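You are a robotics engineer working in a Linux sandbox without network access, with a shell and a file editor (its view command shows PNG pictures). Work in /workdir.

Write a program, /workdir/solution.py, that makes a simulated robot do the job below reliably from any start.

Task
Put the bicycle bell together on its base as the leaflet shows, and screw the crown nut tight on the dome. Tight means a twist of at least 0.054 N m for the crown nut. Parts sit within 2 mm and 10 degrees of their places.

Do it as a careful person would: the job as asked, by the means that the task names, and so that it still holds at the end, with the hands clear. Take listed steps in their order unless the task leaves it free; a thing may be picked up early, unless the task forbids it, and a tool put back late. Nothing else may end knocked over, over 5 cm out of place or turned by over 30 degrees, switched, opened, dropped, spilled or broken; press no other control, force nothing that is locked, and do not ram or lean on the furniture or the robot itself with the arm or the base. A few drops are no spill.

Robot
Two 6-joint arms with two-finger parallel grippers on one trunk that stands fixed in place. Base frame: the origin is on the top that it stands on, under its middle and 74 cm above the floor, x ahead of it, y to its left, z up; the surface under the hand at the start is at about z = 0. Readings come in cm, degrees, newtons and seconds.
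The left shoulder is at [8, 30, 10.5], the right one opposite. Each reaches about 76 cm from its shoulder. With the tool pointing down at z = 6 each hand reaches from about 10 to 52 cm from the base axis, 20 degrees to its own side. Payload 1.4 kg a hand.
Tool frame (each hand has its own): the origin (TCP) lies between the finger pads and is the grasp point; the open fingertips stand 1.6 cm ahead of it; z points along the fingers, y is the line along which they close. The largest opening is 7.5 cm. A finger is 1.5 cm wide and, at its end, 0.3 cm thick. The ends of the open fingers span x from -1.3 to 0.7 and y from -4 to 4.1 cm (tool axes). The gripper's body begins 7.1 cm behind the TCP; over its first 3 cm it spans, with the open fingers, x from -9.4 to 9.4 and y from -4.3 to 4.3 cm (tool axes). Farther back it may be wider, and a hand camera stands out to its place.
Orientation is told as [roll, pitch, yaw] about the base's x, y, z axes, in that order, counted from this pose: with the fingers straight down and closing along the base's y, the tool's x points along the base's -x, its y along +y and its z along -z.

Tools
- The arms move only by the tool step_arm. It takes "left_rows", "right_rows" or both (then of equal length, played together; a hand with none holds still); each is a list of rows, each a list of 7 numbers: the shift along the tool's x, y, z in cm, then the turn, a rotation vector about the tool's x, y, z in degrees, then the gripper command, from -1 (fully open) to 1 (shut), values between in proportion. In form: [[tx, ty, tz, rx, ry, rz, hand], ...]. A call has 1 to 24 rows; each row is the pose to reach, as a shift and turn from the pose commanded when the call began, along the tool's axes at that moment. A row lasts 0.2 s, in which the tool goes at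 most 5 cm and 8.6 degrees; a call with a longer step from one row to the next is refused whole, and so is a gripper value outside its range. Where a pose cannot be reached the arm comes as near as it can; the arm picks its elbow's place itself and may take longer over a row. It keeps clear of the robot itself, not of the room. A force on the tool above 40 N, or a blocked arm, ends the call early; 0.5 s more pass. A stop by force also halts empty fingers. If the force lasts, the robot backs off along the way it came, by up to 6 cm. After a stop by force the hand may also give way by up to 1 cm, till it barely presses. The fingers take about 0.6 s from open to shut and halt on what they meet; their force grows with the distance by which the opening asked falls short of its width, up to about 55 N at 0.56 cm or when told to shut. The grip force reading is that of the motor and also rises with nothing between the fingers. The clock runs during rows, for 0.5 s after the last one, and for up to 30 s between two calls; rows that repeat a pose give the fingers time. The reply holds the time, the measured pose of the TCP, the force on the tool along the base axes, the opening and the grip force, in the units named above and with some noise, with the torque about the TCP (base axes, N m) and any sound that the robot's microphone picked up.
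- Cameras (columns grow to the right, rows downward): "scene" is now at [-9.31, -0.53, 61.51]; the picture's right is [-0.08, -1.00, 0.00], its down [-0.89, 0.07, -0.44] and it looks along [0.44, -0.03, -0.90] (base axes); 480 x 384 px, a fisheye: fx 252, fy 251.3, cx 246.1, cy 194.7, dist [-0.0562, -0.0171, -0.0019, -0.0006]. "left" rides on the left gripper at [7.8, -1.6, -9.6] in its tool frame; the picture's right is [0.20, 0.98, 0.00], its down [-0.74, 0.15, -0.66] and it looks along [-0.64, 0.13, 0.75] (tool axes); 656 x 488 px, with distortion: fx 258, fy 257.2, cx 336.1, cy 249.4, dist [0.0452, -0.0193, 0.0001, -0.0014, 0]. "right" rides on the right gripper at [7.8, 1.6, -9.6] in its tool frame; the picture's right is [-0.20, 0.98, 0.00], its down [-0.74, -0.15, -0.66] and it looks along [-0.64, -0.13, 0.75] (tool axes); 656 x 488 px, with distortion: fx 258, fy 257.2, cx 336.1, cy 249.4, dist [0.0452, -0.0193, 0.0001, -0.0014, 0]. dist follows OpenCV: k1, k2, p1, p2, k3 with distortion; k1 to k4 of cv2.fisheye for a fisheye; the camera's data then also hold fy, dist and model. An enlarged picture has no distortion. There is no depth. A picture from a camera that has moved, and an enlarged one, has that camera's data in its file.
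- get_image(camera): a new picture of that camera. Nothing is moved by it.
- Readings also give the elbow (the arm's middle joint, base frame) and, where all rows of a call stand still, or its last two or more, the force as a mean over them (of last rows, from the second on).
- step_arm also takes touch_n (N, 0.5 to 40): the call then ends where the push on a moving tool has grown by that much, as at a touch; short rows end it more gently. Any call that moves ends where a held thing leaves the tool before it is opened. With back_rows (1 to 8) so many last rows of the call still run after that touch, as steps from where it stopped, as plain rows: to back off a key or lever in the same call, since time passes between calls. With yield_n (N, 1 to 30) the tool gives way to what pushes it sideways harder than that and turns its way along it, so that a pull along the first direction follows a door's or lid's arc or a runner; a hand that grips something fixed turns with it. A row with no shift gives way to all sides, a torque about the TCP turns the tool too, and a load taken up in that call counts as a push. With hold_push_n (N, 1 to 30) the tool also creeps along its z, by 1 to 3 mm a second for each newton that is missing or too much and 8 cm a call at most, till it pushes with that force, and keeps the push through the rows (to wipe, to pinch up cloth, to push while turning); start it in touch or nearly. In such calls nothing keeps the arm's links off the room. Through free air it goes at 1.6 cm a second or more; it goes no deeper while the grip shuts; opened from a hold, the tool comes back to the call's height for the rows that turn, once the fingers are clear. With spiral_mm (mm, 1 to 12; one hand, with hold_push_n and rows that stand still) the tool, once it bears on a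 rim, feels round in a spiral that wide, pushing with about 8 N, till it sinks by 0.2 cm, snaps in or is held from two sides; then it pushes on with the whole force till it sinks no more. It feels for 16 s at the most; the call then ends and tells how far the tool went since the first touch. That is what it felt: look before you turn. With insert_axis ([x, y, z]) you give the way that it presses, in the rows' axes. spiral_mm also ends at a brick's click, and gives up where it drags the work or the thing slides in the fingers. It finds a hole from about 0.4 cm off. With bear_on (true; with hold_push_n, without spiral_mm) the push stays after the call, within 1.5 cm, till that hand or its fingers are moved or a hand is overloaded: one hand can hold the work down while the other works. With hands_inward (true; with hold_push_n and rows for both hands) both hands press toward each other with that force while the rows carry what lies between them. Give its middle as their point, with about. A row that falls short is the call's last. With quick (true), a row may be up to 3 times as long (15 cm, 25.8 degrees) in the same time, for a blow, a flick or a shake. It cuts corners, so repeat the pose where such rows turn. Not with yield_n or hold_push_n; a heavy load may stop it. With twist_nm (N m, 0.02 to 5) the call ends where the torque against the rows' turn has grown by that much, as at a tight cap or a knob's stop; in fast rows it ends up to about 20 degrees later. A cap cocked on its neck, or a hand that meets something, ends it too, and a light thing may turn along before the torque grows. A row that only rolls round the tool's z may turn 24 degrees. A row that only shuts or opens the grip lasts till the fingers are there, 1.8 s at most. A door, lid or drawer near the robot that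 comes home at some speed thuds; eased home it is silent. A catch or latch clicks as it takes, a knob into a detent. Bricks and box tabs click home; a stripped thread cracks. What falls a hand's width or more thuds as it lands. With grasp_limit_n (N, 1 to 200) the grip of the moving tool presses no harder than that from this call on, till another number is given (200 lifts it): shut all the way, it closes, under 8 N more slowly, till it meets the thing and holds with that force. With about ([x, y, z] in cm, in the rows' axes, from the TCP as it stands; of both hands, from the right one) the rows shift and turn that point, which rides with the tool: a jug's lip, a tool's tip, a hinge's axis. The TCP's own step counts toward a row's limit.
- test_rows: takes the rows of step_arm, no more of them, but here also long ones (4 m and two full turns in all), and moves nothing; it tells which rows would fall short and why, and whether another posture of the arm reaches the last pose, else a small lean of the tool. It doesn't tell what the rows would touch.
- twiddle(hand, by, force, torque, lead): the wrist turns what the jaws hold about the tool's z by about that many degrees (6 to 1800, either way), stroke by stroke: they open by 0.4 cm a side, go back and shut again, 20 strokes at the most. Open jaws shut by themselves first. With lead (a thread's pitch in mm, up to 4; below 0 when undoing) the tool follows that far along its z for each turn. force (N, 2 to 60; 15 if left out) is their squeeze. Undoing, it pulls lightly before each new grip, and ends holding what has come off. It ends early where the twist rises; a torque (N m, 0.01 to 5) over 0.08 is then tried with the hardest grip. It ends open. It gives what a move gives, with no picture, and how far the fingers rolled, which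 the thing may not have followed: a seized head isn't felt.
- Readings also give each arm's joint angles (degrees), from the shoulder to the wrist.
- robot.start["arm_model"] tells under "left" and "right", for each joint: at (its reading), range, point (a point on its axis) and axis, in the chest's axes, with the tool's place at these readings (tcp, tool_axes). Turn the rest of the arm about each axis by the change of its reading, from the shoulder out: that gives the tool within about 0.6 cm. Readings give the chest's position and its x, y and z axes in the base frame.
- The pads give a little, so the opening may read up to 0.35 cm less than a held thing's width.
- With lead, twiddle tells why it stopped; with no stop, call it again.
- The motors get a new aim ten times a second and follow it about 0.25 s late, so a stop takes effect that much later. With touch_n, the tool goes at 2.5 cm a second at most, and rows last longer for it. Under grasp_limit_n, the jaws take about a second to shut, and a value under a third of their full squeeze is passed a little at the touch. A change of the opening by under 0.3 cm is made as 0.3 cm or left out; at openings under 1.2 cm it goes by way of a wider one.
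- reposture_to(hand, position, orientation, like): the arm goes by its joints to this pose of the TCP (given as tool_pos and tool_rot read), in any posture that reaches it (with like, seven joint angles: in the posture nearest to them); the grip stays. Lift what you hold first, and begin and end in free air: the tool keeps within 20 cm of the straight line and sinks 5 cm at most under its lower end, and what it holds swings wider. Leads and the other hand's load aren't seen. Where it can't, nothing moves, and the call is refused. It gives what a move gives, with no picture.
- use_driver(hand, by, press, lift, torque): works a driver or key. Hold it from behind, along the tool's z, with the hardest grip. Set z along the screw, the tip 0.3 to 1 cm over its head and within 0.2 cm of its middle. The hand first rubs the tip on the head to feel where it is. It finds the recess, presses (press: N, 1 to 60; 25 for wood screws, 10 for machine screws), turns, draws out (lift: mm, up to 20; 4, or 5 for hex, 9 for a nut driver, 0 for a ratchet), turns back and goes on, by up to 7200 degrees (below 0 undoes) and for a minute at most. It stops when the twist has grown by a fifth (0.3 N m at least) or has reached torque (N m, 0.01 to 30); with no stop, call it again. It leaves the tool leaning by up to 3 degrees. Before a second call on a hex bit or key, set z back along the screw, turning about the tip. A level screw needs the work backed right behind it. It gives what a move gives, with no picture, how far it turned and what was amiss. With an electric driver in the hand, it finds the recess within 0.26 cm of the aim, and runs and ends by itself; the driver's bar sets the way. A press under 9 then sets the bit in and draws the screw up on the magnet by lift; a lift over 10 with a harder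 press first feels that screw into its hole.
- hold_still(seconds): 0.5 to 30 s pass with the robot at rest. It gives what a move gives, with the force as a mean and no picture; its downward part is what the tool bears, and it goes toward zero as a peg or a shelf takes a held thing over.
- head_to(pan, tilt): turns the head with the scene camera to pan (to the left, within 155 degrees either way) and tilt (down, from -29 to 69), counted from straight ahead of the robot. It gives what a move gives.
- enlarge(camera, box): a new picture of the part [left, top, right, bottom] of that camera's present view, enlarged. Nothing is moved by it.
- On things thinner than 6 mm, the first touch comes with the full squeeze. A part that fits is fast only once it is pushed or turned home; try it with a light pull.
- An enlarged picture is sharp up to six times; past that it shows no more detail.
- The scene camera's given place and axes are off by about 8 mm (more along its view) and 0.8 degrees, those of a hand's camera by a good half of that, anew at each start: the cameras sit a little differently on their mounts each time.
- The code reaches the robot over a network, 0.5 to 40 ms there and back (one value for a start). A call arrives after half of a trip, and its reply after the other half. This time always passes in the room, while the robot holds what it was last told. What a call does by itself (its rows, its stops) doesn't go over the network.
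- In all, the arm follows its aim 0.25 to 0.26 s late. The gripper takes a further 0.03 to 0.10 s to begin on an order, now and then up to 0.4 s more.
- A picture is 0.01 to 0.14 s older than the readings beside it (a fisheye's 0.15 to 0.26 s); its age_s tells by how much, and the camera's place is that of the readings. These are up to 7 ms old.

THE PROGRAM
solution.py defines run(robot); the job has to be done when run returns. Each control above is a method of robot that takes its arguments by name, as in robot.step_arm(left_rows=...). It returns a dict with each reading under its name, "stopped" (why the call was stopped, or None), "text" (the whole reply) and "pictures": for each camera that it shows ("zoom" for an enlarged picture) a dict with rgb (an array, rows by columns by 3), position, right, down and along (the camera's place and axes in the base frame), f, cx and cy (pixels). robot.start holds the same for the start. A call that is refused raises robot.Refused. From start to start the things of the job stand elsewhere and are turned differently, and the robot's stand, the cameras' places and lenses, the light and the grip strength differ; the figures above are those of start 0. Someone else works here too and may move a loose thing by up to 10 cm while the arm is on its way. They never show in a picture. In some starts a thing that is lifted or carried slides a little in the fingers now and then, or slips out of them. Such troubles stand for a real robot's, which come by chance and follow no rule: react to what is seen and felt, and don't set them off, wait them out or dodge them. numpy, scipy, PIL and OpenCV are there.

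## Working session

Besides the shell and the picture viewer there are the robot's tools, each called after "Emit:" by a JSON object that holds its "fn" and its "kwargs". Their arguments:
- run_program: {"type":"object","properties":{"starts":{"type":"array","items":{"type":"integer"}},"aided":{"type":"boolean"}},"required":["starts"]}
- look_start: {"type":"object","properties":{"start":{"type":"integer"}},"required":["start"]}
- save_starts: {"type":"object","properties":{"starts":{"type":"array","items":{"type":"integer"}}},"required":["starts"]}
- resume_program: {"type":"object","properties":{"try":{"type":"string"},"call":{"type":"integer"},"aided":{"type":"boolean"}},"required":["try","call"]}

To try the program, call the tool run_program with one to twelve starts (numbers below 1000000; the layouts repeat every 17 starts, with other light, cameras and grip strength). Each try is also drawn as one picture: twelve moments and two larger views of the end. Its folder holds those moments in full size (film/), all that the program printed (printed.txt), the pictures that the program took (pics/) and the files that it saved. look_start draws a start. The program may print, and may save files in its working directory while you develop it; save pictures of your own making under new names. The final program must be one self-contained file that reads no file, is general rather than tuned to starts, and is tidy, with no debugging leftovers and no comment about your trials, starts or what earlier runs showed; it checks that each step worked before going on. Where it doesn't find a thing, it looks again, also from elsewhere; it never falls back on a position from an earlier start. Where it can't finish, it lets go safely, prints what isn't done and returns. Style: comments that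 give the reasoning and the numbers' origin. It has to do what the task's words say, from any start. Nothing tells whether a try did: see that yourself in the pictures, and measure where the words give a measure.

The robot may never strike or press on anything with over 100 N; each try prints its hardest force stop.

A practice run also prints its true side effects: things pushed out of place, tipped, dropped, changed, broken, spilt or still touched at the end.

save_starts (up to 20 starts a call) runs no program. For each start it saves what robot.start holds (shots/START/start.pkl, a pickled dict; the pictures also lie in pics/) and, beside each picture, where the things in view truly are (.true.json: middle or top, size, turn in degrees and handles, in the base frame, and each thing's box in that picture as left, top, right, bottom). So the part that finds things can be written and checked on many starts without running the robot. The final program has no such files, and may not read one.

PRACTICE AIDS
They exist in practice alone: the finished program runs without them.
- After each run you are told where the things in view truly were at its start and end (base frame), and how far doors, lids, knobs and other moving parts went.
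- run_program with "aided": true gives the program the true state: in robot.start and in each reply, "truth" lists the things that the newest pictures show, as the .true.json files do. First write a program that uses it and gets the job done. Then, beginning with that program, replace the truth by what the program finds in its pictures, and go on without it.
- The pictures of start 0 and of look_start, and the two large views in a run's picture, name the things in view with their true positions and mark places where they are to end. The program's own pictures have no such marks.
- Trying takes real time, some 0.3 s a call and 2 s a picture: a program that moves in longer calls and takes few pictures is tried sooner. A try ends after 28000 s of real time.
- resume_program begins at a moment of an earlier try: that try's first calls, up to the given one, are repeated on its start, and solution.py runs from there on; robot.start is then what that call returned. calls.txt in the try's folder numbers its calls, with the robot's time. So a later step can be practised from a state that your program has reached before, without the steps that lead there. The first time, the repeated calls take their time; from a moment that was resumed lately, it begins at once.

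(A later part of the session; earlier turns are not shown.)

```bash
cd /workdir && cat src/60_job.py; cat dev/x3.py; cat dev/lg.sh
```

```text
# ----------------------------------------------------------------------------------------------
# The job.
# ----------------------------------------------------------------------------------------------

class Job(Workplace):
    def __init__(self, robot):
        super().__init__(robot)
        self.hold = None  # the part that is in a hand

    def seat_of(self, part):
        """Where the part belongs, given how those before it lie."""
        lever, spring, gear, link, rotor, ring, other_ring, dome, nut = self.parts
        if part is spring:
            hook = apply(inv(self.bell) @ self.places[lever], np.r_[LEVER_HOOK, 0])[:2]
            return self.bell @ level(*(hook + SPRING_PIN) / 2, 0.255, bearing(SPRING_PIN - hook))
        if part in (ring, other_ring):
            yaw = 90 + wrap(yaw_of(inv(self.bell) @ self.places[rotor]) - 90, 180)
            return self.bell @ level(0, 0, ROTOR_DECK, yaw) @ level(RING_PIN if part is ring else -RING_PIN, 0, 0)
        return self.bell @ {lever: level(*LEVER_PIN, 0), gear: level(*GEAR_PIN, 0),
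                            link: level(*(LEVER_PIN + GEAR_PIN) / 2, 0.6, bearing(GEAR_PIN - LEVER_PIN)),
                            rotor: level(0, 0, 0, 90), dome: level(0, 0, DOME_SEAT), nut: level(0, 0, NUT_SEAT)}[part]

    def misses(self, part, T):
        """From each of the part's holes to where it belongs."""
        return apply(part.like(self.seat_of(part), T), part.holes) - apply(T, part.holes)

    def seated(self, part, T):
        """The task allows 2 mm and 10 degrees; a little is kept in hand for the errors of measuring."""
        seat = part.like(self.seat_of(part), T)
        return norm(apply(T, part.dots) - apply(seat, part.dots), axis=1).max() < 0.17 and norm(offset(seat, T)[3:]) < 7

    def engaged(self, part, T):
        """Whether the pins are in the part's holes."""
        miss = self.misses(part, T)
        return norm(miss[:, :2], axis=1).max() < 0.15 and -miss[:, 2].min() < part.rise - 0.07 and tilt_of(T) < 12

    # ---- taking and leaving

    def examine(self, arm, part, T, radius, height):
        """The part's pose, within `radius` of T, in the picture of the hand that is about to take it; or None."""
        middle = apply(T, part.middle)
        if self.in_cup(middle):
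            fit = self.watch(arm, part, T, min(radius, 0.3))
            return fit.T if fit.support > 0.45 else None
        picture = arm.look(middle, 0.6 * part.size + radius)
        screens = self.screens(middle, part) + BASE.at(self.bell)
        give = 0.1 if norm(lean_of(part, T)) < 3 else 2.0
        guesses = [swung(T, middle, UP * yaw) for yaw in ((0, -4, 4) if radius > 1 else (0,))]
        fit = search([picture], part.solid, guesses, flat(radius), (radius, radius, 0.15, give, give, 3), screens)[0]
        note("part", part.name, fit, T, [picture], part.solid, screens)
        # Its size in the picture and the height at which it lies tell its distance about equally well.
        middle = apply(fit.T, part.middle)
        ray = middle - picture.camera[:3, 3]
        return part.like(shifted(fit.T, 0.5 * ray * (height - middle[2]) / ray[2]), T) if fit.support > 0.45 else None

    def reach_for(self, hold, T, height):
        """Brings the open fingers around the part, from that height, looking after each step. Gives the part's pose."""
        arm, part, level_seen = hold.arm, hold.part, apply(T, hold.part.middle)[2]
        for step in range(9):
            tool = shifted(T @ inv(hold.held), height * UP)
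            arm.move(tool, opening=min(7.5, hold.width + TAKE_PLAY + min(height, 1.0)))
            arm.settle(tool, TIP * UP, 0.04 + 0.1 * height)
            seen = self.examine(arm, part, T, 0.6, level_seen)
            if seen is None:
                raise Trouble(f"the {part.name} isn't where it was seen")
            T = seen
            self.set_place(part, T)
            miss = apply(T, part.middle) - apply(arm.tool @ hold.held, part.middle)
            if height == 0 and norm(miss) < 0.09 + 0.02 * step:
                return T
            if norm(miss[:2]) < 0.2:
                height = 0.0
        raise Trouble(f"the fingers don't get around the {part.name}")

    def take(self, hold):
        arm, part, T = hold.arm, hold.part, hold.start
        self.park(self.other(arm))
        arm.opening = min(7.5, hold.width + 2.5)
        self.travel(arm, within_reach(arm, shifted(T @ inv(hold.held), 3 * UP)))
        if self.in_cup(T[:3, 3]):
            self.stand_by(self.other(arm), apply(T, part.dots[::9]), T @ inv(hold.held), part)
        T = self.examine(arm, part, T, 1.5, apply(T, part.middle)[2])
        if T is None:
            raise Trouble(f"the {part.name} isn't where it was seen")
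        T = self.reach_for(hold, T, 1.0)
        planned, hold.held = hold.held, inv(arm.tool) @ T
        # The fingers bring the part to their middle as they shut.
        hold.held[1, 3] += (apply(planned, part.middle) - apply(hold.held, part.middle))[1]
        arm.grasp(20)
        note("grasped", arm.width, hold.width, offset(planned, inv(arm.tool) @ T))
        if not hold.firm:
            raise Trouble(f"the fingers missed the {part.name}")
        self.hold = hold

    def withdraw(self, arm):
        """Lifts the hand straight up: by 1.5 cm, and near the base until what it holds is above the post."""
        low = apply(arm.tool, TIP * UP)
        if self.hold and self.hold.arm is arm:
            low[2] = min(low[2], apply(self.hold.place, self.hold.part.dots)[:, 2].min())
        rise = max(1.5, self.bell[2, 3] + POST_TOP + 0.6 - low[2] if self.in_cup(low) else 0.0)
        if not arm.follow([within_reach(arm, shifted(arm.tool, h * UP)) for h in np.linspace(0, rise, 4)[1:]], pace=0.8):
            raise Trouble(f"the {arm.side} hand was stopped as it rose")

    def let_go(self):
        hold, self.hold = self.hold, None
        self.set_place(hold.part, hold.place)
        hold.arm.open_to(hold.width + RELEASE_PLAY)
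        self.withdraw(hold.arm)

    def picks(self, part, T):
        return Picks(self.room, self.arms, part, T)

    def way_in(self, picks):
        """The best hold with which the part goes straight from where it lies to its seat, or None."""
        part = picks.part
        # The nut has to be held along its axis, to be turned by the wrist.
        usable = part.grips[:, 2, 2] < -0.999 if part is self.parts[-1] else True
        return picks.for_goal(shifted(self.seat_of(part), part.drop * UP), part.rise - part.drop + 0.3, usable)

    def lay_down(self):
        """Lays the held part on a free spot, if possible so that it can go in from there."""
        hold = self.hold
        arm, part = hold.arm, hold.part
        self.park(self.other(arm))
        tools = put_downs(self.room, hold)
        if not tools:
            raise Trouble(f"there is no place to lay the {part.name} down")
        handy = (tool for tool in tools[:12] if tilt_of(tool @ hold.held) < 26
                 and self.way_in(self.picks(part, swung(tool @ hold.held, tool[:3, 3], lean_of(part, tool @ hold.held)))))
        tool = next(handy, tools[0])
        note("lay down", part.name, tool[:3, 3], tilt_of(tool @ hold.held))
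        self.travel(arm, within_reach(arm, shifted(tool, 1.5 * UP)), hold)
        arm.move(tool, pace=0.5)
        self.let_go()

    # ---- putting a part in

    def check_hold(self, radius=0.2, lean=0.0):
        """Measures anew how the part sits in the fingers; tells how far its holes are from where they belong."""
        hold = self.hold
        arm, part = hold.arm, hold.part
        if not hold.firm:
            raise Trouble(f"the {part.name} has slipped out")
        fit = self.watch(arm, part, hold.place, radius, lean)
        if fit.support < 0.62:
            # It may have slid in the fingers.
            wider = self.watch(arm, part, hold.place, 1.0, 28.0, fit.pictures)
            fit = wider if wider.support > fit.support + 0.05 else fit
        if fit.support < 0.42:
            raise Trouble(f"the {part.name} isn't in the fingers as it was")
        note("   at", self.misses(part, fit.T).mean(0), tilt_of(fit.T), "in hand", offset(hold.place, fit.T), "lag", arm.reading[:3, 3] - arm.aim[:3, 3], arm.force, arm.width)
        hold.held = inv(arm.tool) @ fit.T
        return self.misses(part, fit.T)

    def best_seat(self):
        """Of the seat's like poses the one that suits the part as it is now held, and how near to it the hand gets."""
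        hold = self.hold
        arm, part = hold.arm, hold.part
        seats = part.like(self.seat_of(part), hold.place) @ part.spins
        turns = np.array([norm(offset(hold.place, seat)[3:]) for seat in seats])
        # Let go with the pins 0.2 cm into its holes, it still slides home.
        for slack, drop in product((0.03, 0.15), np.arange(part.drop, max(part.rise - 0.2, part.drop + 0.01), 0.12)):
            merits = rate_tools(self.room, arm, part, shifted(seats, drop * UP) @ inv(hold.held), np.full(len(seats), hold.width),
                                RELEASE_PLAY, part.rise - drop + 0.3, MOST_LEAN + 10, slack) - 0.05 * turns
            if merits.max() > -np.inf:
                note("best seat", slack, drop, turns[merits.argmax()])
                return seats[merits.argmax()], drop
        raise Trouble(f"the {part.name} can't go in as it is held")

    def line_up(self, seat, miss):
        """Brings the part's holes to just above the pins; it comes down only while it is on course."""
        hold = self.hold
        arm, part = hold.arm, hold.part
        ready = part.rise + 0.12
        for step in range(10):
            height, aside = -miss[:, 2].mean(), norm(miss[:, :2], axis=1).max()
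            if height < ready + 0.2 and aside < 0.04 + 0.006 * step and tilt_of(hold.place) < 2.0:
                break
            height = max(ready, height - (1.8 if aside < 0.3 else 0.0))
            tool = shifted(seat, height * UP) @ inv(hold.held)
            if norm(offset(arm.tool, tool) / (1, 1, 1, 8, 8, 8)) > 0.6:
                arm.move(shifted(tool, 0.1 * UP))
            arm.settle(tool, apply(hold.held, part.holes.mean(0)), 0.025 + 0.1 * (height - ready))
            miss = self.check_hold()
        return miss

    def lower(self, seat, miss, height):
        """Lowers the part to that height above its seat, rubbing it round if it sticks. Tells how far off it ends."""
        hold = self.hold
        for radius in (0, 0, 0.1, 0.17):
            turn = rotvec(hold.part.like(seat, hold.place) @ inv(hold.place))
            hold.arm.nudge(miss.mean(0) + height * UP, turn * (norm(turn) > 1.2), apply(hold.place, hold.part.holes.mean(0)), pace=0.3)
            if radius:
                aim = hold.arm.aim
                hold.arm.play([shifted(aim, np.r_[step, 0]) for step in circle(radius, n=9, span=(0, 360))] + [aim] * 2)
            miss = self.check_hold()
            if -miss[:, 2].min() < height + 0.1:
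                break
        return miss

    def insert(self):
        hold = self.hold
        arm, part = hold.arm, hold.part
        if not self.engaged(part, hold.place):
            self.withdraw(arm)
            over = shifted(hold.goal, (self.bell[2, 3] + POST_TOP + 0.6 - hold.goal[2, 3]) * UP)
            self.travel(arm, within_reach(arm, over @ inv(hold.held)), hold)
            self.stand_by(self.other(arm), apply(shifted(hold.goal, part.rise * UP), part.dots[::9]), hold.goal @ inv(hold.held), part)
        miss = self.check_hold(0.4, 3.0)
        for _ in range(4):
            if self.engaged(part, hold.place):
                break
            seat, drop = self.best_seat()
            miss = self.lower(seat, self.line_up(seat, miss), max(drop, part.rise - 0.3))
        if not self.engaged(part, hold.place) and not (part is self.parts[-1] and -miss[0, 2] < part.rise + 0.03):
            raise Trouble(f"the {part.name} doesn't go on")
        seat, drop = self.best_seat()
        while part is not self.parts[-1]:
            height = max(drop, -miss[:, 2].mean() - 0.6)
            miss = self.lower(seat, miss, min(height, -miss[:, 2].mean()))
            if height == drop or -miss[:, 2].min() > height + 0.1:
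                break

    def confirm(self, arm, part):
        """Checks that the part sits as it should, and that those before it still do."""
        seat = part.like(self.seat_of(part), self.places[part])
        fit = self.watch(arm, part, seat, 0.35, 4.0)
        if fit.support < 0.6:
            wider = self.watch(arm, part, seat, 1.0, 21.0, fit.pictures)
            fit = wider if wider.support > fit.support + 0.05 else fit
        self.set_place(part, fit.T)
        note("FINAL", part.name, offset(seat, fit.T), fit.support)
        if fit.support < 0.45 or not self.seated(part, fit.T):
            raise Trouble(f"the {part.name} doesn't sit in its place")
        self.fitted.append(part)
        if part in self.parts[-2:]:
            return  # The dome hides the others.
        for earlier in self.fitted[:-1]:
            T = self.places[earlier]
            check = self.watch(arm, earlier, T, 0.15, 5.0, fit.pictures)
            if check.support > 0.65 and check.count > 150:
                self.set_place(earlier, check.T)
                note("EARLIER", earlier.name, offset(earlier.like(self.seat_of(earlier), check.T), check.T), check.support)
                if not self.seated(earlier, check.T):
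                    self.fitted.remove(earlier)

    # ---- the nut

    def twist(self, arm):
        """The torque against a turn that tightens. Single readings scatter by 0.02 N m, hence the mean."""
        twists = []
        for _ in range(5):
            arm.read(self.robot.hold_still(seconds=0.5))
            twists.append(arm.twist)
        return np.mean(twists)

    def run_down(self, hold):
        """Spins the nut down its thread of 0.7 mm pitch, two turns at a time, until it bears on the dome."""
        arm, nut = hold.arm, hold.part
        T, idle = hold.place, 0
        self.hold = None  # From the first stroke on it sits on the post, and the fingers end open.
        while idle < 3:
            reply = self.robot.twiddle(hand=arm.side, by=720, force=25, torque=0.08, lead=0.7)
            arm.read(reply)
            arm.aim, arm.opening = arm.reading, arm.width
            before = -self.misses(nut, T)[0, 2]
            fit = self.watch(arm, nut, shifted(nut.like(self.seat_of(nut), T), max(before - 0.1, 0) * UP), 0.3, 4.0)
            T, height = fit.T, -self.misses(nut, fit.T)[0, 2]
            note("twiddled", reply["text"][reply["text"].find("fingers rolled"):].replace("\n", "; "), "height", height, arm.angles[5], arm.width)
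            if fit.support < 0.5 or not self.engaged(nut, T):
                raise Trouble("the nut doesn't take the thread")
            hold.held = pose((0.06, 0, TIP + 0.25), FINGERS_DOWN)
            T = self.reach_for(hold, nut.like(shifted(self.seat_of(nut), height * UP), arm.tool @ hold.held), 0.0)
            if height < 0.06 and reply["stopped"]:
                return T
            idle = idle + 1 if height > before - 0.03 else 0
        if height > 0.1:
            raise Trouble("the nut doesn't go further down")
        return T

    def tighten(self, hold, T):
        """Turns the nut by small steps until the wrist feels clearly more than the 0.054 N m that are asked for."""
        arm, nut, roll = hold.arm, hold.part, pose(turn=6 * UP)
        for force in (38, 38, 55, 55):
            # The wrist needs 70 degrees of room to roll on. Its own friction is felt with the fingers still open.
            back = max(6.0, arm.angles[5] + 75 - arm.chain.limits[5, 1])
            arm.glide(arm.aim @ pose(turn=-back * UP))
            T = self.reach_for(hold, nut.like(T, arm.tool @ hold.held), 0.0)
            arm.glide(arm.aim @ roll)
            friction = self.twist(arm)
            arm.grasp(force)
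            if not hold.firm:
                raise Trouble("the fingers missed the nut")
            for _ in range(10):
                arm.glide(arm.aim @ roll, pace=1.0)
                twist = self.twist(arm) - friction
                note("twist", force, twist, friction, arm.angles[5])
                if twist > 0.072:
                    break
            arm.open_to(hold.width + TAKE_PLAY)
            if twist > 0.072:
                return twist
        raise Trouble("the nut doesn't come tight")

    # ---- all of it

    def fit(self, part):
        """One attempt to bring the part to its seat, or at least to where it can go in from."""
        self.review()
        T = self.locate(part)
        if self.seated(part, T) and part is not self.parts[-1]:
            self.fitted.append(part)
            return
        picks = self.picks(part, T)
        hold = self.way_in(picks) or picks.for_turning()
        if hold is None:
            raise Trouble(f"no hand can take the {part.name} as it lies")
        note("PLAN", part.name, hold)
        self.take(hold)
        if hold.goal is None:
            self.withdraw(hold.arm)
            self.lay_down()
            return
        self.insert()
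        if part is self.parts[-1]:
            twist = self.tighten(hold, self.run_down(hold))
            print(f"The crown nut is tight: the wrist felt {twist:.2f} N m.")
            self.withdraw(hold.arm)
        else:
            self.let_go()
        self.confirm(hold.arm, part)

    def recover(self):
        """Frees the hands after a mishap: a part that is still held is laid down, and the hands rise."""
        hold = self.hold
        if hold and not hold.firm:
            self.hold = None
            self.forget(hold.part)
        elif hold and self.engaged(hold.part, hold.place):
            self.let_go()
        elif hold:
            self.withdraw(hold.arm)
            self.lay_down()
        for arm in self.arms:
            arm.aim = arm.reading
            if arm.tool[2, 3] < self.bell[2, 3] + POST_TOP + 2.5:
                arm.open_to(arm.width + RELEASE_PLAY if arm.opening == 0 else arm.opening)
                self.withdraw(arm)

    def assemble(self):
        attempts = dict.fromkeys(self.parts, 0)
        while len(self.fitted) < len(self.parts):
            part = next(part for part in self.parts if part not in self.fitted)
            attempts[part] += 1
            if attempts[part] > 9:
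                raise Trouble(f"the {part.name} can't be put in")
            try:
                self.fit(part)
            except Trouble as trouble:
                print(f"At the {part.name}: {trouble}.")
                note("TROUBLE", part.name, trouble)
                if isinstance(trouble, Lost):
                    attempts[part] += 4  # A search of the whole table is made twice at the most.
                for _ in range(3):
                    try:
                        self.recover()
                        break
                    except Trouble as further:
                        print(f"Then: {further}.")

    def finish(self):
        """Leaves the hands empty and clear of the bell, as far as they get."""
        for step in (self.recover, *(partial(self.park, arm) for arm in self.arms)):
            try:
                step()
            except Trouble as trouble:
                print(f"At the end: {trouble}.")


def run(robot):
    job = Job(robot)
    try:
        job.survey()
        job.assemble()
    except Trouble as trouble:
        missing = ", ".join(part.name for part in job.parts if part not in job.fitted)
        print(f"Not done, as {trouble}. Not in place: {missing}.")
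    else:
        print("The bell is put together.")
    if job.leaflet is not None:
        job.finish()
import pickle,time
np.set_printoptions(precision=2,suppress=True,linewidth=200)
LOGF=open('log.txt','w'); NN=[0]; SIGHTS=open('sights.pkl','wb'); TRAIL=[]
def log(*a): print(*a,file=LOGF,flush=True)
def bgr(pic,gamma=.7): return np.clip((pic.rgb/255)**gamma*255,0,255).astype(np.uint8)[:,:,::-1].copy()
def rpy_of(T): return Rotation.from_matrix(T[:3,:3]@FINGERS_DOWN).as_euler('xyz',degrees=True).round(0)
_read=Arm.read
def _read2(self,reply):
    _read(self,reply); TRAIL.append((self.side,self.angles.copy(),reply.get('time_s',0)))
    if 'sound' in reply['text']: log('SOUND',[l for l in reply['text'].split('\n') if 'sound' in l])
Arm.read=_read2
def note(*w):
    if len(w)>2 and isinstance(w[2],Fit):
        f=w[2]; NN[0]+=1; log(f'#{NN[0]} t{TRAIL[-1][2]:.0f} c{time.process_time():.0f}',w[0],w[1],f'sup {f.support:.2f} n {f.count}',offset(w[3],f.T))
        if len(w)>7:
            a=w[7]; pickle.dump((a.side,a.angles,a.tool,f.T,w[3],f.covariance,f.support,TRAIL[:]),SIGHTS); SIGHTS.flush(); del TRAIL[:-1]
        if len(w)>4 and (w[0]!='base' or f.support<.6) and not (w[0]=='watch' and f.support>.7 and NN[0]%4):
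            for k,pic in enumerate(w[4]):
                im=bgr(pic); P=visible_edges(pic,w[5],f.T,w[6],250)[2]
                for u in np.round(pic.pixels(apply(f.T,P))).astype(int): im[u[1],u[0]]=(0,255,0)
                cv2.imwrite(f'n{NN[0]:03d}_{k}.jpg',im,[1,90])
            pickle.dump(([(p.camera,p.f,p.centre,p.cast) for p in w[4]],w[1],f.T,w[3]),open(f'n{NN[0]:03d}.pkl','wb'))
    elif w[0]=='PLAN':
        h=w[2]; log('PLAN',w[1],h.arm.side,round(h.merit,2),h.start[:3,3],f't{tilt_of(h.start):.0f}',rpy_of(h.start@inv(h.held)),'TURN' if h.goal is None else rpy_of(h.goal@inv(h.held)),apply(inv(h.held),(0.06,0,TIP)))
    elif w[0]=='stopped': log('stopped',[l for l in w[1].split('\n') if not l.startswith(('left_','right_','chest','head'))])
    else: log(*w)
def truth(robot,name): return ([t for t in robot.start['truth'] if t['name']==name]+[None])[0]
#!/bin/bash
# compact log: lg.sh run [from-pattern] [lines]
grep -v -e "^still" -e "^best seat 0.03" runs/$1/log.txt | awk '!(/ base (left|right) / && $7>0.62) && !(/check base/ && $7>0.6)' | sed -E 's/([0-9]\.[0-9]{2})[0-9]{4,}/\1/g; s/ +/ /g; s/\[ /[/g; s/ \]/]/g; s/ c[0-9]+ / /' | cut -c1-${W:-190} | sed -n "/${2:-.}/,\$p" | head -${3:-80}
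```

```bash
cd /workdir && ls runs | tail -20; for r in 119 120 122 125 126 130 132 133; do echo "== $r"; cat runs/020_start$r/printed.txt | cut -c1-200 | head -30; done
```

```text
019_start113
019_start115
019_start116
019_start118
020_start119
020_start120
020_start121
020_start122
020_start123
020_start124
020_start125
020_start126
020_start128
020_start130
020_start132
020_start133
021_start121
021_start123
021_start124
021_start128
== 119
With the head at 0, 55: the bell's base isn't to be seen.
At the lever spring: the right hand has no free way.
At the double gear: the double gear doesn't sit in its place.
At the keeper link: the right hand has no free way.
The crown nut is tight: the wrist felt 0.08 N m.
The bell is put together.
== 120
At the keeper link: the keeper link doesn't go on.
At the bell dome: the bell dome isn't where it was seen.
At the crown nut: the fingers don't get around the crown nut.
At the crown nut: the fingers don't get around the crown nut.
At the crown nut: the fingers don't get around the crown nut.
At the crown nut: the nut doesn't take the thread.
The crown nut is tight: the wrist felt 0.08 N m.
The bell is put together.
== 122
At the lever spring: the lever spring isn't where it was seen.
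At the lever spring: no hand can take the lever spring as it lies.
At the lever spring: the left hand has no free way.
At the lever spring: the left hand has no free way.
At the crown nut: the nut doesn't take the thread.
At the crown nut: the left hand was stopped on its way.
The crown nut is tight: the wrist felt 0.10 N m.
The bell is put together.
== 125
At the lever spring: the lever spring can't go in as it is held.
At the lever spring: the lever spring can't go in as it is held.
At the lever spring: the lever spring can't go in as it is held.
At the double gear: the double gear doesn't sit in its place.
The crown nut is tight: the wrist felt 0.08 N m.
The bell is put together.
== 126
At the rotor arm: the rotor arm isn't to be found.
At the rotor arm: the rotor arm isn't to be found.
Not done, as the rotor arm can't be put in. Not in place: rotor arm, first striker ring, second striker ring, bell dome, crown nut.
== 130
At the lever spring: the lever spring can't go in as it is held.
At the lever spring: the lever spring can't go in as it is held.
At the lever spring: the lever spring can't go in as it is held.
At the lever spring: the lever spring can't go in as it is held.
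At the keeper link: the keeper link has slipped out.
At the keeper link: no hand can take the keeper link as it lies.
At the keeper link: no hand can take the keeper link as it lies.
At the keeper link: no hand can take the keeper link as it lies.
At the keeper link: the right camera doesn't find the base where it was.
At the keeper link: the right camera doesn't find the base where it was.
At the keeper link: the right camera doesn't find the base where it was.
At the keeper link: no hand can take the keeper link as it lies.
At the keeper link: no hand can take the keeper link as it lies.
Not done, as the keeper link can't be put in. Not in place: keeper link, rotor arm, first striker ring, second striker ring, bell dome, crown nut.
== 132
At the crown nut: the fingers don't get around the crown nut.
At the crown nut: the fingers don't get around the crown nut.
At the crown nut: the right hand was stopped on its way.
The crown nut is tight: the wrist felt 0.09 N m.
The bell is put together.
== 133
At the lever spring: the fingers missed the lever spring.
At the double gear: the double gear isn't where it was seen.
At the double gear: the double gear doesn't sit in its place.
At the double gear: no hand can take the double gear as it lies.
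At the double gear: no hand can take the double gear as it lies.
At the double gear: the left hand has no free way.
Then: the left hand has no free way.
Then: the left hand has no free way.
Then: the left hand has no free way.
At the double gear: the double gear doesn't sit in its place.
At the double gear: no hand can take the double gear as it lies.
At the double gear: the double gear doesn't sit in its place.
At the double gear: no hand can take the double gear as it lies.
Not done, as the double gear can't be put in. Not in place: double gear, keeper link, rotor arm, first striker ring, second striker ring, bell dome, crown nut.
```

```bash
cd /workdir && W=170 dev/lg.sh 020_start130 "PLAN lever spring" 200 | grep -v "^#.* base " | head -150
```

```text
PLAN lever spring right 1.79 [37.2 -14.25 0.5] t22 [-5. -4. -78.] [-11. -25. 8.] [0.07 -0.03 0.14]
#57 t140 part lever spring sup 0.67 n 302 [0.44 -0.46 0.03 2.02 -1.26 -1.58]
#58 t142 part lever spring sup 0.69 n 293 [-0.23 0.03 0.13 -3.01 0. -0.88]
#59 t148 part lever spring sup 0.63 n 290 [0.06 -0.15 -0.01 -1.49 -0.61 -0.29]
#60 t150 part lever spring sup 0.63 n 281 [0.02 -0. 0. -0.5 0.03 -0.58]
grasped 0.52 0.58 [0.03 -0.01 -0.06 -0.6 -0.12 -0.42]
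#63 t163 watch lever spring sup 0.62 n 367 [-0.15 -0.04 0.21 -1.56 -0.52 -3.]
#64 t163 watch lever spring sup 0.77 n 414 [-0.24 0.01 0.31 -11.4 -1.4 -4.52]
 at [0.19 0.12 -3.76] 11.55 in hand [-0.24 0.01 0.31 -11.4 -1.4 -4.52] lag [-0.05 -0.04 -0.01] [0.2 -1.6 -0.8] 0.5
TROUBLE lever spring the lever spring can't go in as it is held
lay down lever spring [17.73 -4.14 1.87] 0.0
#66 t186 scan bell dome 0.46 sup 0.60 n 170 [5.22 -11.46 -6.03 3.69 3.59 12.5]
#68 t194 inspect lever spring 1.02 t0 sup 0.82 n 370 [0.5 0.35 -0.58 0. -0.03 21.04]
PLAN lever spring left 1.75 [18.47 -3.74 0.01] t0 [-6. 0. -159.] [-6. 0. 8.] [0. -0.01 0.18]
#69 t198 part lever spring sup 0.77 n 338 [0.15 -0.07 0.21 -0. 0.02 -0.6]
#70 t200 part lever spring sup 0.72 n 333 [-0.1 0.03 0.04 -0.01 0.01 0.1]
#71 t206 part lever spring sup 0.71 n 331 [-0.04 -0. 0.05 -0.02 0.02 0.07]
grasped 0.52 0.58 [-0.05 -0.01 0.01 0.04 -0.04 0.27]
#74 t222 watch lever spring sup 0.74 n 356 [-0.01 -0.06 0. -5.82 0.16 -0.12]
 at [-0.02 0.03 -3.68] 5.82 in hand [-0.02 -0.05 0.03 -5.94 0.11 0.01] lag [0.01 0.04 0.12] [-0.6 0.4 0.1] 0.52
TROUBLE lever spring the lever spring can't go in as it is held
lay down lever spring [18.11 -3.98 1.86] 8.53e-07
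#76 t244 scan bell dome 0.47 sup 0.61 n 168 [5.26 -11.48 -6.09 2.07 3.41 4.55]
#77 t253 inspect lever spring 0.85 t1 sup 0.78 n 321 [-0.16 -0.2 0.34 0.11 -1.25 -0.78]
PLAN lever spring left 1.91 [17.39 -4.02 0.05] t1 [-11. -1. -1.] [-11. 0. 8.] [0. -0.02 0.18]
#78 t267 part lever spring sup 0.71 n 338 [0.63 -0.02 -0.1 0.02 0.04 1.31]
#79 t270 part lever spring sup 0.67 n 334 [0.02 -0.01 -0.01 -0.02 0.03 -0.04]
#80 t276 part lever spring sup 0.67 n 333 [-0.1 -0.01 -0.02 -0.02 0.04 -0.08]
#81 t283 part lever spring sup 0.68 n 333 [-0.05 -0.03 -0.06 -0.02 0.04 -0.09]
grasped 0.53 0.58 [-0.03 -0.07 -0.07 -0.21 -0.07 -0.01]
#84 t294 watch lever spring sup 0.61 n 411 [-0.02 0.04 0.33 -3.36 2.77 2.92]
#85 t294 watch lever spring sup 0.73 n 416 [-0.04 -0.05 0.37 -22.75 1.97 0.06]
 at [0.03 -0.12 -4.12] 22.64 in hand [-0.04 -0.05 0.37 -22.75 1.97 0.06] lag [-0.04 0.17 0.22] [-0.4 -0.4 0.3] 0.53
TROUBLE lever spring the lever spring can't go in as it is held
lay down lever spring [17.76 -3.86 1.89] 8.53e-07
#87 t324 scan bell dome 0.41 sup 0.58 n 173 [5.26 -11.45 -6.19 2.12 -0.27 6.57]
#89 t332 inspect lever spring 0.84 t0 sup 0.76 n 349 [-0.36 0.28 -0.29 0.01 0. 41.22]
PLAN lever spring left 1.87 [17.81 -3.67 0.04] t0 [-11. 0. 41.] [-11. 0. 8.] [0. -0.02 0.18]
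#90 t337 part lever spring sup 0.80 n 341 [-0.11 -0.17 0.15 -0. 0.04 0.61]
#91 t339 part lever spring sup 0.67 n 333 [-0.2 0.04 0.11 0. 0.01 -0.2]
#92 t341 part lever spring sup 0.67 n 333 [-0.14 0.05 0.12 -0. 0. -0.09]
#93 t343 part lever spring sup 0.78 n 332 [0.05 -0. -0.06 -0. 0.06 -0.05]
grasped 0.55 0.58 [0.09 0.04 -0.03 0.02 0.05 -0.12]
#96 t354 watch lever spring sup 0.69 n 434 [0.02 0.03 0.21 -6.88 -1.66 1.42]
 at [-0.12 0. -3.82] 7.21 in hand [-0.02 0. 0.22 -6.96 -1.7 1.4] lag [0.11 -0.04 0.06] [-0.1 0.9 0.1] 0.55
best seat 0.15 0.08 7.41
#99 t356 watch lever spring sup 0.73 n 431 [0.08 -0.05 -0.04 -2.11 0.17 -0.53]
 at [-0.03 -0.02 -1.94] 2.23 in hand [-0.01 -0.01 0.01 -2.14 0.15 -0.59] lag [0.06 0. 0.13] [1.5 -1.2 -0.3] 0.55
#102 t363 watch lever spring sup 0.76 n 435 [0. -0.04 -0.01 -1.57 -0.41 -0.57]
 at [0. 0.03 -0.6] 1.55 in hand [0. -0.01 0. -1.61 -0.41 -0.53] lag [0.09 0. 0.1] [0.3 -0.1 -0.9] 0.55
#105 t364 watch lever spring sup 0.73 n 359 [0.08 0.04 -0.01 0.64 0.36 0.69]
 at [0.03 -0.07 -0.28] 0.85 in hand [0. 0.02 -0.01 0.69 0.41 0.65] lag [0.03 -0. 0.21] [-0.5 1.5 -0.5] 0.55
TROUBLE lever spring the lever spring can't go in as it is held
#107 t379 scan bell dome 0.47 sup 0.61 n 168 [5.21 -11.45 -6.03 3.52 3.92 8.93]
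#109 t384 inspect lever spring 0.79 t0 sup 0.75 n 326 [0.03 0.02 -0.24 0.01 -0. 7.83]
#112 t388 watch lever spring sup 0.75 n 504 [-0.01 0. -0.01 0.77 -0.4 0.3]
#114 t396 scan bell dome 0.48 sup 0.62 n 168 [5.23 -11.46 -6.05 3.45 3.63 14.74]
#116 t401 inspect double gear 1.80 t0 sup 0.88 n 302 [0.18 -0.24 -0.11 -0. -0. 6.41]
PLAN double gear left 2.97 [32.7 16.96 1.5] t0 [-0. -5. 76.] [0. -5. -84.] [0.02 0. 0.25]
#117 t410 part double gear sup 0.86 n 292 [0.26 0.1 -0.08 0.01 -0.04 0.14]
#118 t412 part double gear sup 0.85 n 286 [-0.04 -0. -0.02 0.03 -0.05 0.12]
#119 t416 part double gear sup 0.83 n 283 [-0.02 0.04 0.02 0.01 -0.06 0.08]
grasped 1.69 1.8 [-0.03 0.08 0.02 -0.21 -0.3 -0.06]
#122 t432 watch double gear sup 0.69 n 411 [-0.19 -0.09 0.07 -1.52 0.27 0.]
 at [0.19 -0.24 -4.11] 1.47 in hand [-0.15 -0.02 0.2 -1.52 0.2 -0.05] lag [-0.07 0.07 0.24] [0. 0.1 -0.1] 1.69
#125 t434 watch double gear sup 0.68 n 410 [0.01 0.05 0.08 -0.1 0.02 -0.]
 at [-0.04 0.09 -4.13] 0.19 in hand [-0.01 -0. 0.01 -0.14 0.15 -0.03] lag [-0.09 -0.01 0.14] [-1.3 1.4 -0.8] 1.69
#128 t436 watch double gear sup 0.69 n 408 [0.07 -0.12 -0. 0.09 -0.26 0.]
 at [0.07 0.03 -2.43] 0.26 in hand [0. -0. -0. 0.01 -0.18 0.03] lag [-0.03 0.08 0.16] [0.5 0.1 -1.1] 1.69
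#131 t443 watch double gear sup 0.69 n 356 [0.05 -0.07 -0.02 -0.08 0.27 -0.]
 at [0.07 0.02 -0.99] 0.37 in hand [0. 0. -0.01 -0.09 0.22 0.08] lag [-0.06 0.07 -0.06] [0.3 -0.8 0.1] 1.69
#134 t449 watch double gear sup 0.68 n 363 [0.03 -0.05 0.02 0.14 -0.21 0.]
 at [0.04 0.04 -1.12] 0.11 in hand [-0. 0. 0. 0.15 -0.17 0.03] lag [-0.07 0.07 0.19] [0.1 0.1 0.4] 1.69
#137 t450 watch double gear sup 0.71 n 354 [-0.01 -0.01 -0.04 -0.13 0. 0.]
 at [0.02 0.01 -0.55] 0.25 in hand [0.01 -0. -0.01 -0.15 0.02 0.02] lag [-0.09 0.01 0.14] [0.6 -0.9 1.5] 1.69
#140 t452 watch double gear sup 0.69 n 350 [0.04 -0.04 0.03 -0.03 0.03 -0.]
 at [0.03 0. -0.33] 0.17 in hand [-0. 0. 0.01 -0.07 0.08 0.02] lag [-0.09 0.03 0.19] [0.4 -1.7 4.8] 1.69
#143 t456 watch double gear sup 0.73 n 472 [0. -0.02 0.02 -0.19 0.48 -0.]
FINAL double gear [0. -0.02 0.02 -0.19 0.48 -0.] 0.72
#144 t456 watch thumb lever sup 0.80 n 363 [0.02 0.02 0. -0.31 -0.06 1.7]
EARLIER thumb lever [0. 0.03 -0. -0.26 0.03 3.25] 0.80
#145 t456 watch lever spring sup 0.78 n 513 [0.01 -0.01 0. 0.7 0.76 -0.47]
EARLIER lever spring [0.01 0.07 0.03 1.48 0.36 -0.06] 0.77
#147 t467 scan bell dome 0.47 sup 0.61 n 168 [5.23 -11.46 -6.05 3.76 3.38 14.05]
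#149 t472 inspect keeper link 1.27 t0 sup 0.97 n 375 [0.18 -0.08 0.12 0.01 0.03 179.43]
PLAN keeper link left 2.41 [32.65 11.97 1.73] t0 [0. 5. 89.] [0. 5. 49.] [-0. -0.01 0.04]
#150 t482 part keeper link sup 0.98 n 375 [-0.01 0.06 0.06 0.02 -0.01 0.15]
#151 t484 part keeper link sup 0.98 n 375 [0.04 0.01 0.05 0.02 -0.01 -0.04]
#152 t490 part keeper link sup 0.98 n 375 [-0.03 -0.06 -0.01 0.02 -0.01 -0.]
grasped 2.79 2.88 [-0.03 -0.07 0.05 0.15 0.06 0.42]
#155 t501 watch keeper link sup 0.95 n 555 [0.01 0.09 -0.01 0.46 -0.02 0.35]
 at [0.01 -0.11 -3.29] 0.44 in hand [0.01 0.03 0.03 0.39 -0.08 0.27] lag [-0.08 0.05 0.1] [0.5 -0.2 0.2] 2.79
stopped ['time_s: 504.0', 'left hand out of reach, approached as far as the arm can: row 9 (row 9: joint 6 at its end (1 is at the shoulder); short by 0.1 cm and 5.0 degr
stopped ['time_s: 504.7', 'left hand out of reach, approached as far as the arm can: row 1 (row 1: joint 6 at its end (1 is at the shoulder); short by 0.1 cm and 4.0 degr
stopped ['time_s: 505.4', 'left hand out of reach, approached as far as the arm can: row 1 (row 1: joint 6 at its end (1 is at the shoulder); short by 0.1 cm and 4.0 degr
stopped ['time_s: 506.1', 'left hand out of reach, approached as far as the arm can: row 1 (row 1: joint 6 at its end (1 is at the shoulder); short by 0.2 cm and 4.0 degr
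stopped ['time_s: 506.9', 'left hand out of reach, approached as far as the arm can: row 1 (row 1: joint 6 at its end (1 is at the shoulder); short by 0.1 cm and 4.0 degr
stopped ['time_s: 507.6', 'left hand out of reach, approached as far as the arm can: row 1 (row 1: joint 6 at its end (1 is at the shoulder); short by 0.1 cm and 4.0 degr
stopped ['time_s: 508.3', 'left hand out of reach, approached as far as the arm can: row 1 (row 1: joint 6 at its end (1 is at the shoulder); short by 0.1 cm and 4.0 degr
#158 t508 watch keeper link sup 0.84 n 570 [-0.05 -0.07 -0.03 -0.16 -0.02 -0.23]
 at [-0.49 -0.58 -3.17] 0.52 in hand [0. -0.01 0.02 -0.21 -0.09 -0.13] lag [0. 0. 0.] [2.2 -1.4 0.8] 2.79
stopped ['time_s: 509.4', 'left hand out of reach, approached as far as the arm can: row 1 (row 1: joint 6 at its end (1 is at the shoulder); short by 0.2 cm and 4.0 degr
stopped ['time_s: 510.2', 'left hand out of reach, approached as far as the arm can: row 1 (row 1: joint 6 at its end (1 is at the shoulder); short by 0.1 cm and 4.0 degr
stopped ['time_s: 510.9', 'left hand out of reach, approached as far as the arm can: row 1 (row 1: joint 6 at its end (1 is at the shoulder); short by 0.2 cm and 4.0 degr
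stopped ['time_s: 511.6', 'left hand out of reach, approached as far as the arm can: row 1 (row 1: joint 6 at its end (1 is at the shoulder); short by 0.1 cm and 4.0 degr
stopped ['time_s: 512.3', 'left hand out of reach, approached as far as the arm can: row 1 (row 1: joint 6 at its end (1 is at the shoulder); short by 0.1 cm and 4.0 degr
stopped ['time_s: 513.1', 'left hand out of reach, approached as far as the arm can: row 1 (row 1: joint 6 at its end (1 is at the shoulder); short by 0.2 cm and 4.0 degr
stopped ['time_s: 514.0', 'left hand out of reach, approached as far as the arm can: row 1 (row 1: joint 6 at its end (1 is at the shoulder); short by 0.1 cm and 4.0 degr
#161 t514 watch keeper link sup 0.84 n 562 [-0.02 -0.02 -0.01 -0. 0.06 -0.02]
 at [-0.98 -1.2 -3.3] 1.26 in hand [-0. 0.02 -0.03 -0.01 0.09 0.06] lag [0. 0. 0.] [0.6 -0.6 0.9] 2.79
stopped ['time_s: 515.1', 'left hand out of reach, approached as far as the arm can: row 1 (row 1: joint 6 at its end (1 is at the shoulder); short by 0.2 cm and 4.0 degr
stopped ['time_s: 515.9', 'left hand out of reach, approached as far as the arm can: row 1 (row 1: joint 6 at its end (1 is at the shoulder); short by 0.2 cm and 4.0 degr
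stopped ['time_s: 516.6', 'left hand out of reach, approached as far as the arm can: row 1 (row 1: joint 6 at its end (1 is at the shoulder); short by 0.2 cm and 4.0 degr
stopped ['time_s: 517.3', 'left hand out of reach, approached as far as the arm can: row 1 (row 1: joint 6 at its end (1 is at the shoulder); short by 0.2 cm and 4.0 degr
stopped ['time_s: 518.0', 'left hand out of reach, approached as far as the arm can: row 1 (row 1: joint 6 at its end (1 is at the shoulder); short by 0.2 cm and 4.0 degr
stopped ['time_s: 518.8', 'left hand out of reach, approached as far as the arm can: row 1 (row 1: joint 6 at its end (1 is at the shoulder); short by 0.1 cm and 4.0 degr
stopped ['time_s: 519.5', 'left hand out of reach, approached as far as the arm can: row 1 (row 1: joint 6 at its end (1 is at the shoulder); short by 0.2 cm and 4.0 degr
#164 t520 watch keeper link sup 0.81 n 555 [-0.01 -0.04 0.01 -0.09 -0.03 -0.14]
 at [-1.32 -1.88 -3.19] 1.78 in hand [0.01 -0.03 0.04 -0.14 -0.14 -0.12] lag [0. 0. 0.] [2.1 -1.1 0.6] 2.79
stopped ['time_s: 520.7', 'left hand out of reach, approached as far as the arm can: row 1 (row 1: joint 6 at its end (1 is at the shoulder); short by 0.2 cm and 4.0 degr
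stopped ['time_s: 521.4', 'left hand out of reach, approached as far as the arm can: row 1 (row 1: joint 6 at its end (1 is at the shoulder); short by 0.2 cm and 4.0 degr
stopped ['time_s: 522.1', 'left hand out of reach, approached as far as the arm can: row 1 (row 1: joint 6 at its end (1 is at the shoulder); short by 0.2 cm and 4.0 degr
stopped ['time_s: 522.9', 'left hand out of reach, approached as far as the arm can: row 1 (row 1: joint 6 at its end (1 is at the shoulder); short by 0.1 cm and 4.0 degr
stopped ['time_s: 523.6', 'left hand out of reach, approached as far as the arm can: row 1 (row 1: joint 6 at its end (1 is at the shoulder); short by 0.2 cm and 4.0 degr
stopped ['time_s: 524.3', 'left hand out of reach, approached as far as the arm can: row 1 (row 1: joint 6 at its end (1 is at the shoulder); short by 0.2 cm and 4.0 degr
stopped ['time_s: 525.0', 'left hand out of reach, approached as far as the arm can: row 1 (row 1: joint 6 at its end (1 is at the shoulder); short by 0.2 cm and 4.0 degr
#167 t525 watch keeper link sup 0.83 n 551 [-0.01 -0.02 -0.04 0.12 0.03 0.07]
 at [-1.76 -2.59 -3.23] 2.59 in hand [-0. 0. -0. 0.07 0.03 0.08] lag [0. 0. 0.] [1.4 -1.1 1.2] 2.79
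stopped ['time_s: 526.2', 'left hand out of reach, approached as far as the arm can: row 1 (row 1: joint 6 at its end (1 is at the shoulder); short by 0.2 cm and 4.0 degr
stopped ['time_s: 527.0', 'left hand out of reach, approached as far as the arm can: row 1 (row 1: joint 6 at its end (1 is at the shoulder); short by 0.2 cm and 4.0 degr
stopped ['time_s: 527.7', 'left hand out of reach, approached as far as the arm can: row 1 (row 1: joint 6 at its end (1 is at the shoulder); short by 0.2 cm and 4.0 degr
stopped ['time_s: 528.4', 'left hand out of reach, approached as far as the arm can: row 1 (row 1: joint 6 at its end (1 is at the shoulder); short by 0.2 cm and 4.0 degr
stopped ['time_s: 529.1', 'left hand out of reach, approached as far as the arm can: row 1 (row 1: joint 6 at its end (1 is at the shoulder); short by 0.2 cm and 4.0 degr
stopped ['time_s: 529.8', 'left hand out of reach, approached as far as the arm can: row 1 (row 1: joint 6 at its end (1 is at the shoulder); short by 0.2 cm and 4.0 degr
stopped ['time_s: 530.6', 'left hand out of reach, approached as far as the arm can: row 1 (row 1: joint 6 at its end (1 is at the shoulder); short by 0.3 cm and 4.0 degr
#170 t531 watch keeper link sup 0.80 n 535 [-0.02 -0.03 0.01 -0.07 -0.04 -0.12]
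 at [-2.17 -3.25 -3.2] 3.05 in hand [0. 0. 0. 0.02 -0.02 -0.06] lag [0. 0. 0.] [1. -0.9 0.4] 2.79
stopped ['time_s: 531.8', 'left hand out of reach, approached as far as the arm can: row 1 (row 1: joint 6 at its end (1 is at the shoulder); short by 0.2 cm and 4.0 degr
stopped ['time_s: 532.5', 'left hand out of reach, approached as far as the arm can: row 1 (row 1: joint 6 at its end (1 is at the shoulder); short by 0.2 cm and 4.0 degr
stopped ['time_s: 533.2', 'left hand out of reach, approached as far as the arm can: row 1 (row 1: joint 6 at its end (1 is at the shoulder); short by 0.2 cm and 4.0 degr
stopped ['time_s: 533.9', 'left hand out of reach, approached as far as the arm can: row 1 (row 1: joint 6 at its end (1 is at the shoulder); short by 0.2 cm and 4.0 degr
stopped ['time_s: 534.6', 'left hand out of reach, approached as far as the arm can: row 1 (row 1: joint 6 at its end (1 is at the shoulder); short by 0.2 cm and 4.0 degr
stopped ['time_s: 535.4', 'left hand out of reach, approached as far as the arm can: row 1 (row 1: joint 6 at its end (1 is at the shoulder); short by 0.2 cm and 4.0 degr
stopped ['time_s: 536.1', 'left hand out of reach, approached as far as the arm can: row 1 (row 1: joint 6 at its end (1 is at the shoulder); short by 0.2 cm and 4.0 degr
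#173 t536 watch keeper link sup 0.80 n 456 [-0.04 0.03 -0.07 0.29 0.18 0.08]
 at [-2.55 -3.84 -3.21] 3.58 in hand [-0.01 0.03 -0.06 0.23 0.19 0.16] lag [0. 0. 0.] [1.7 -1.1 1.1] 2.79
stopped ['time_s: 537.2', 'left hand out of reach, approached as far as the arm can: row 1 (row 1: joint 6 at its end (1 is at the shoulder); short by 0.2 cm and 4.0 degr
stopped ['time_s: 538.0', 'left hand out of reach, approached as far as the arm can: row 1 (row 1: joint 6 at its end (1 is at the shoulder); short by 0.3 cm and 4.0 degr
stopped ['time_s: 538.7', 'left hand out of reach, approached as far as the arm can: row 1 (row 1: joint 6 at its end (1 is at the shoulder); short by 0.2 cm and 4.0 degr
stopped ['time_s: 539.4', 'left hand out of reach, approached as far as the arm can: row 1 (row 1: joint 6 at its end (1 is at the shoulder); short by 0.3 cm and 4.0 degr
```

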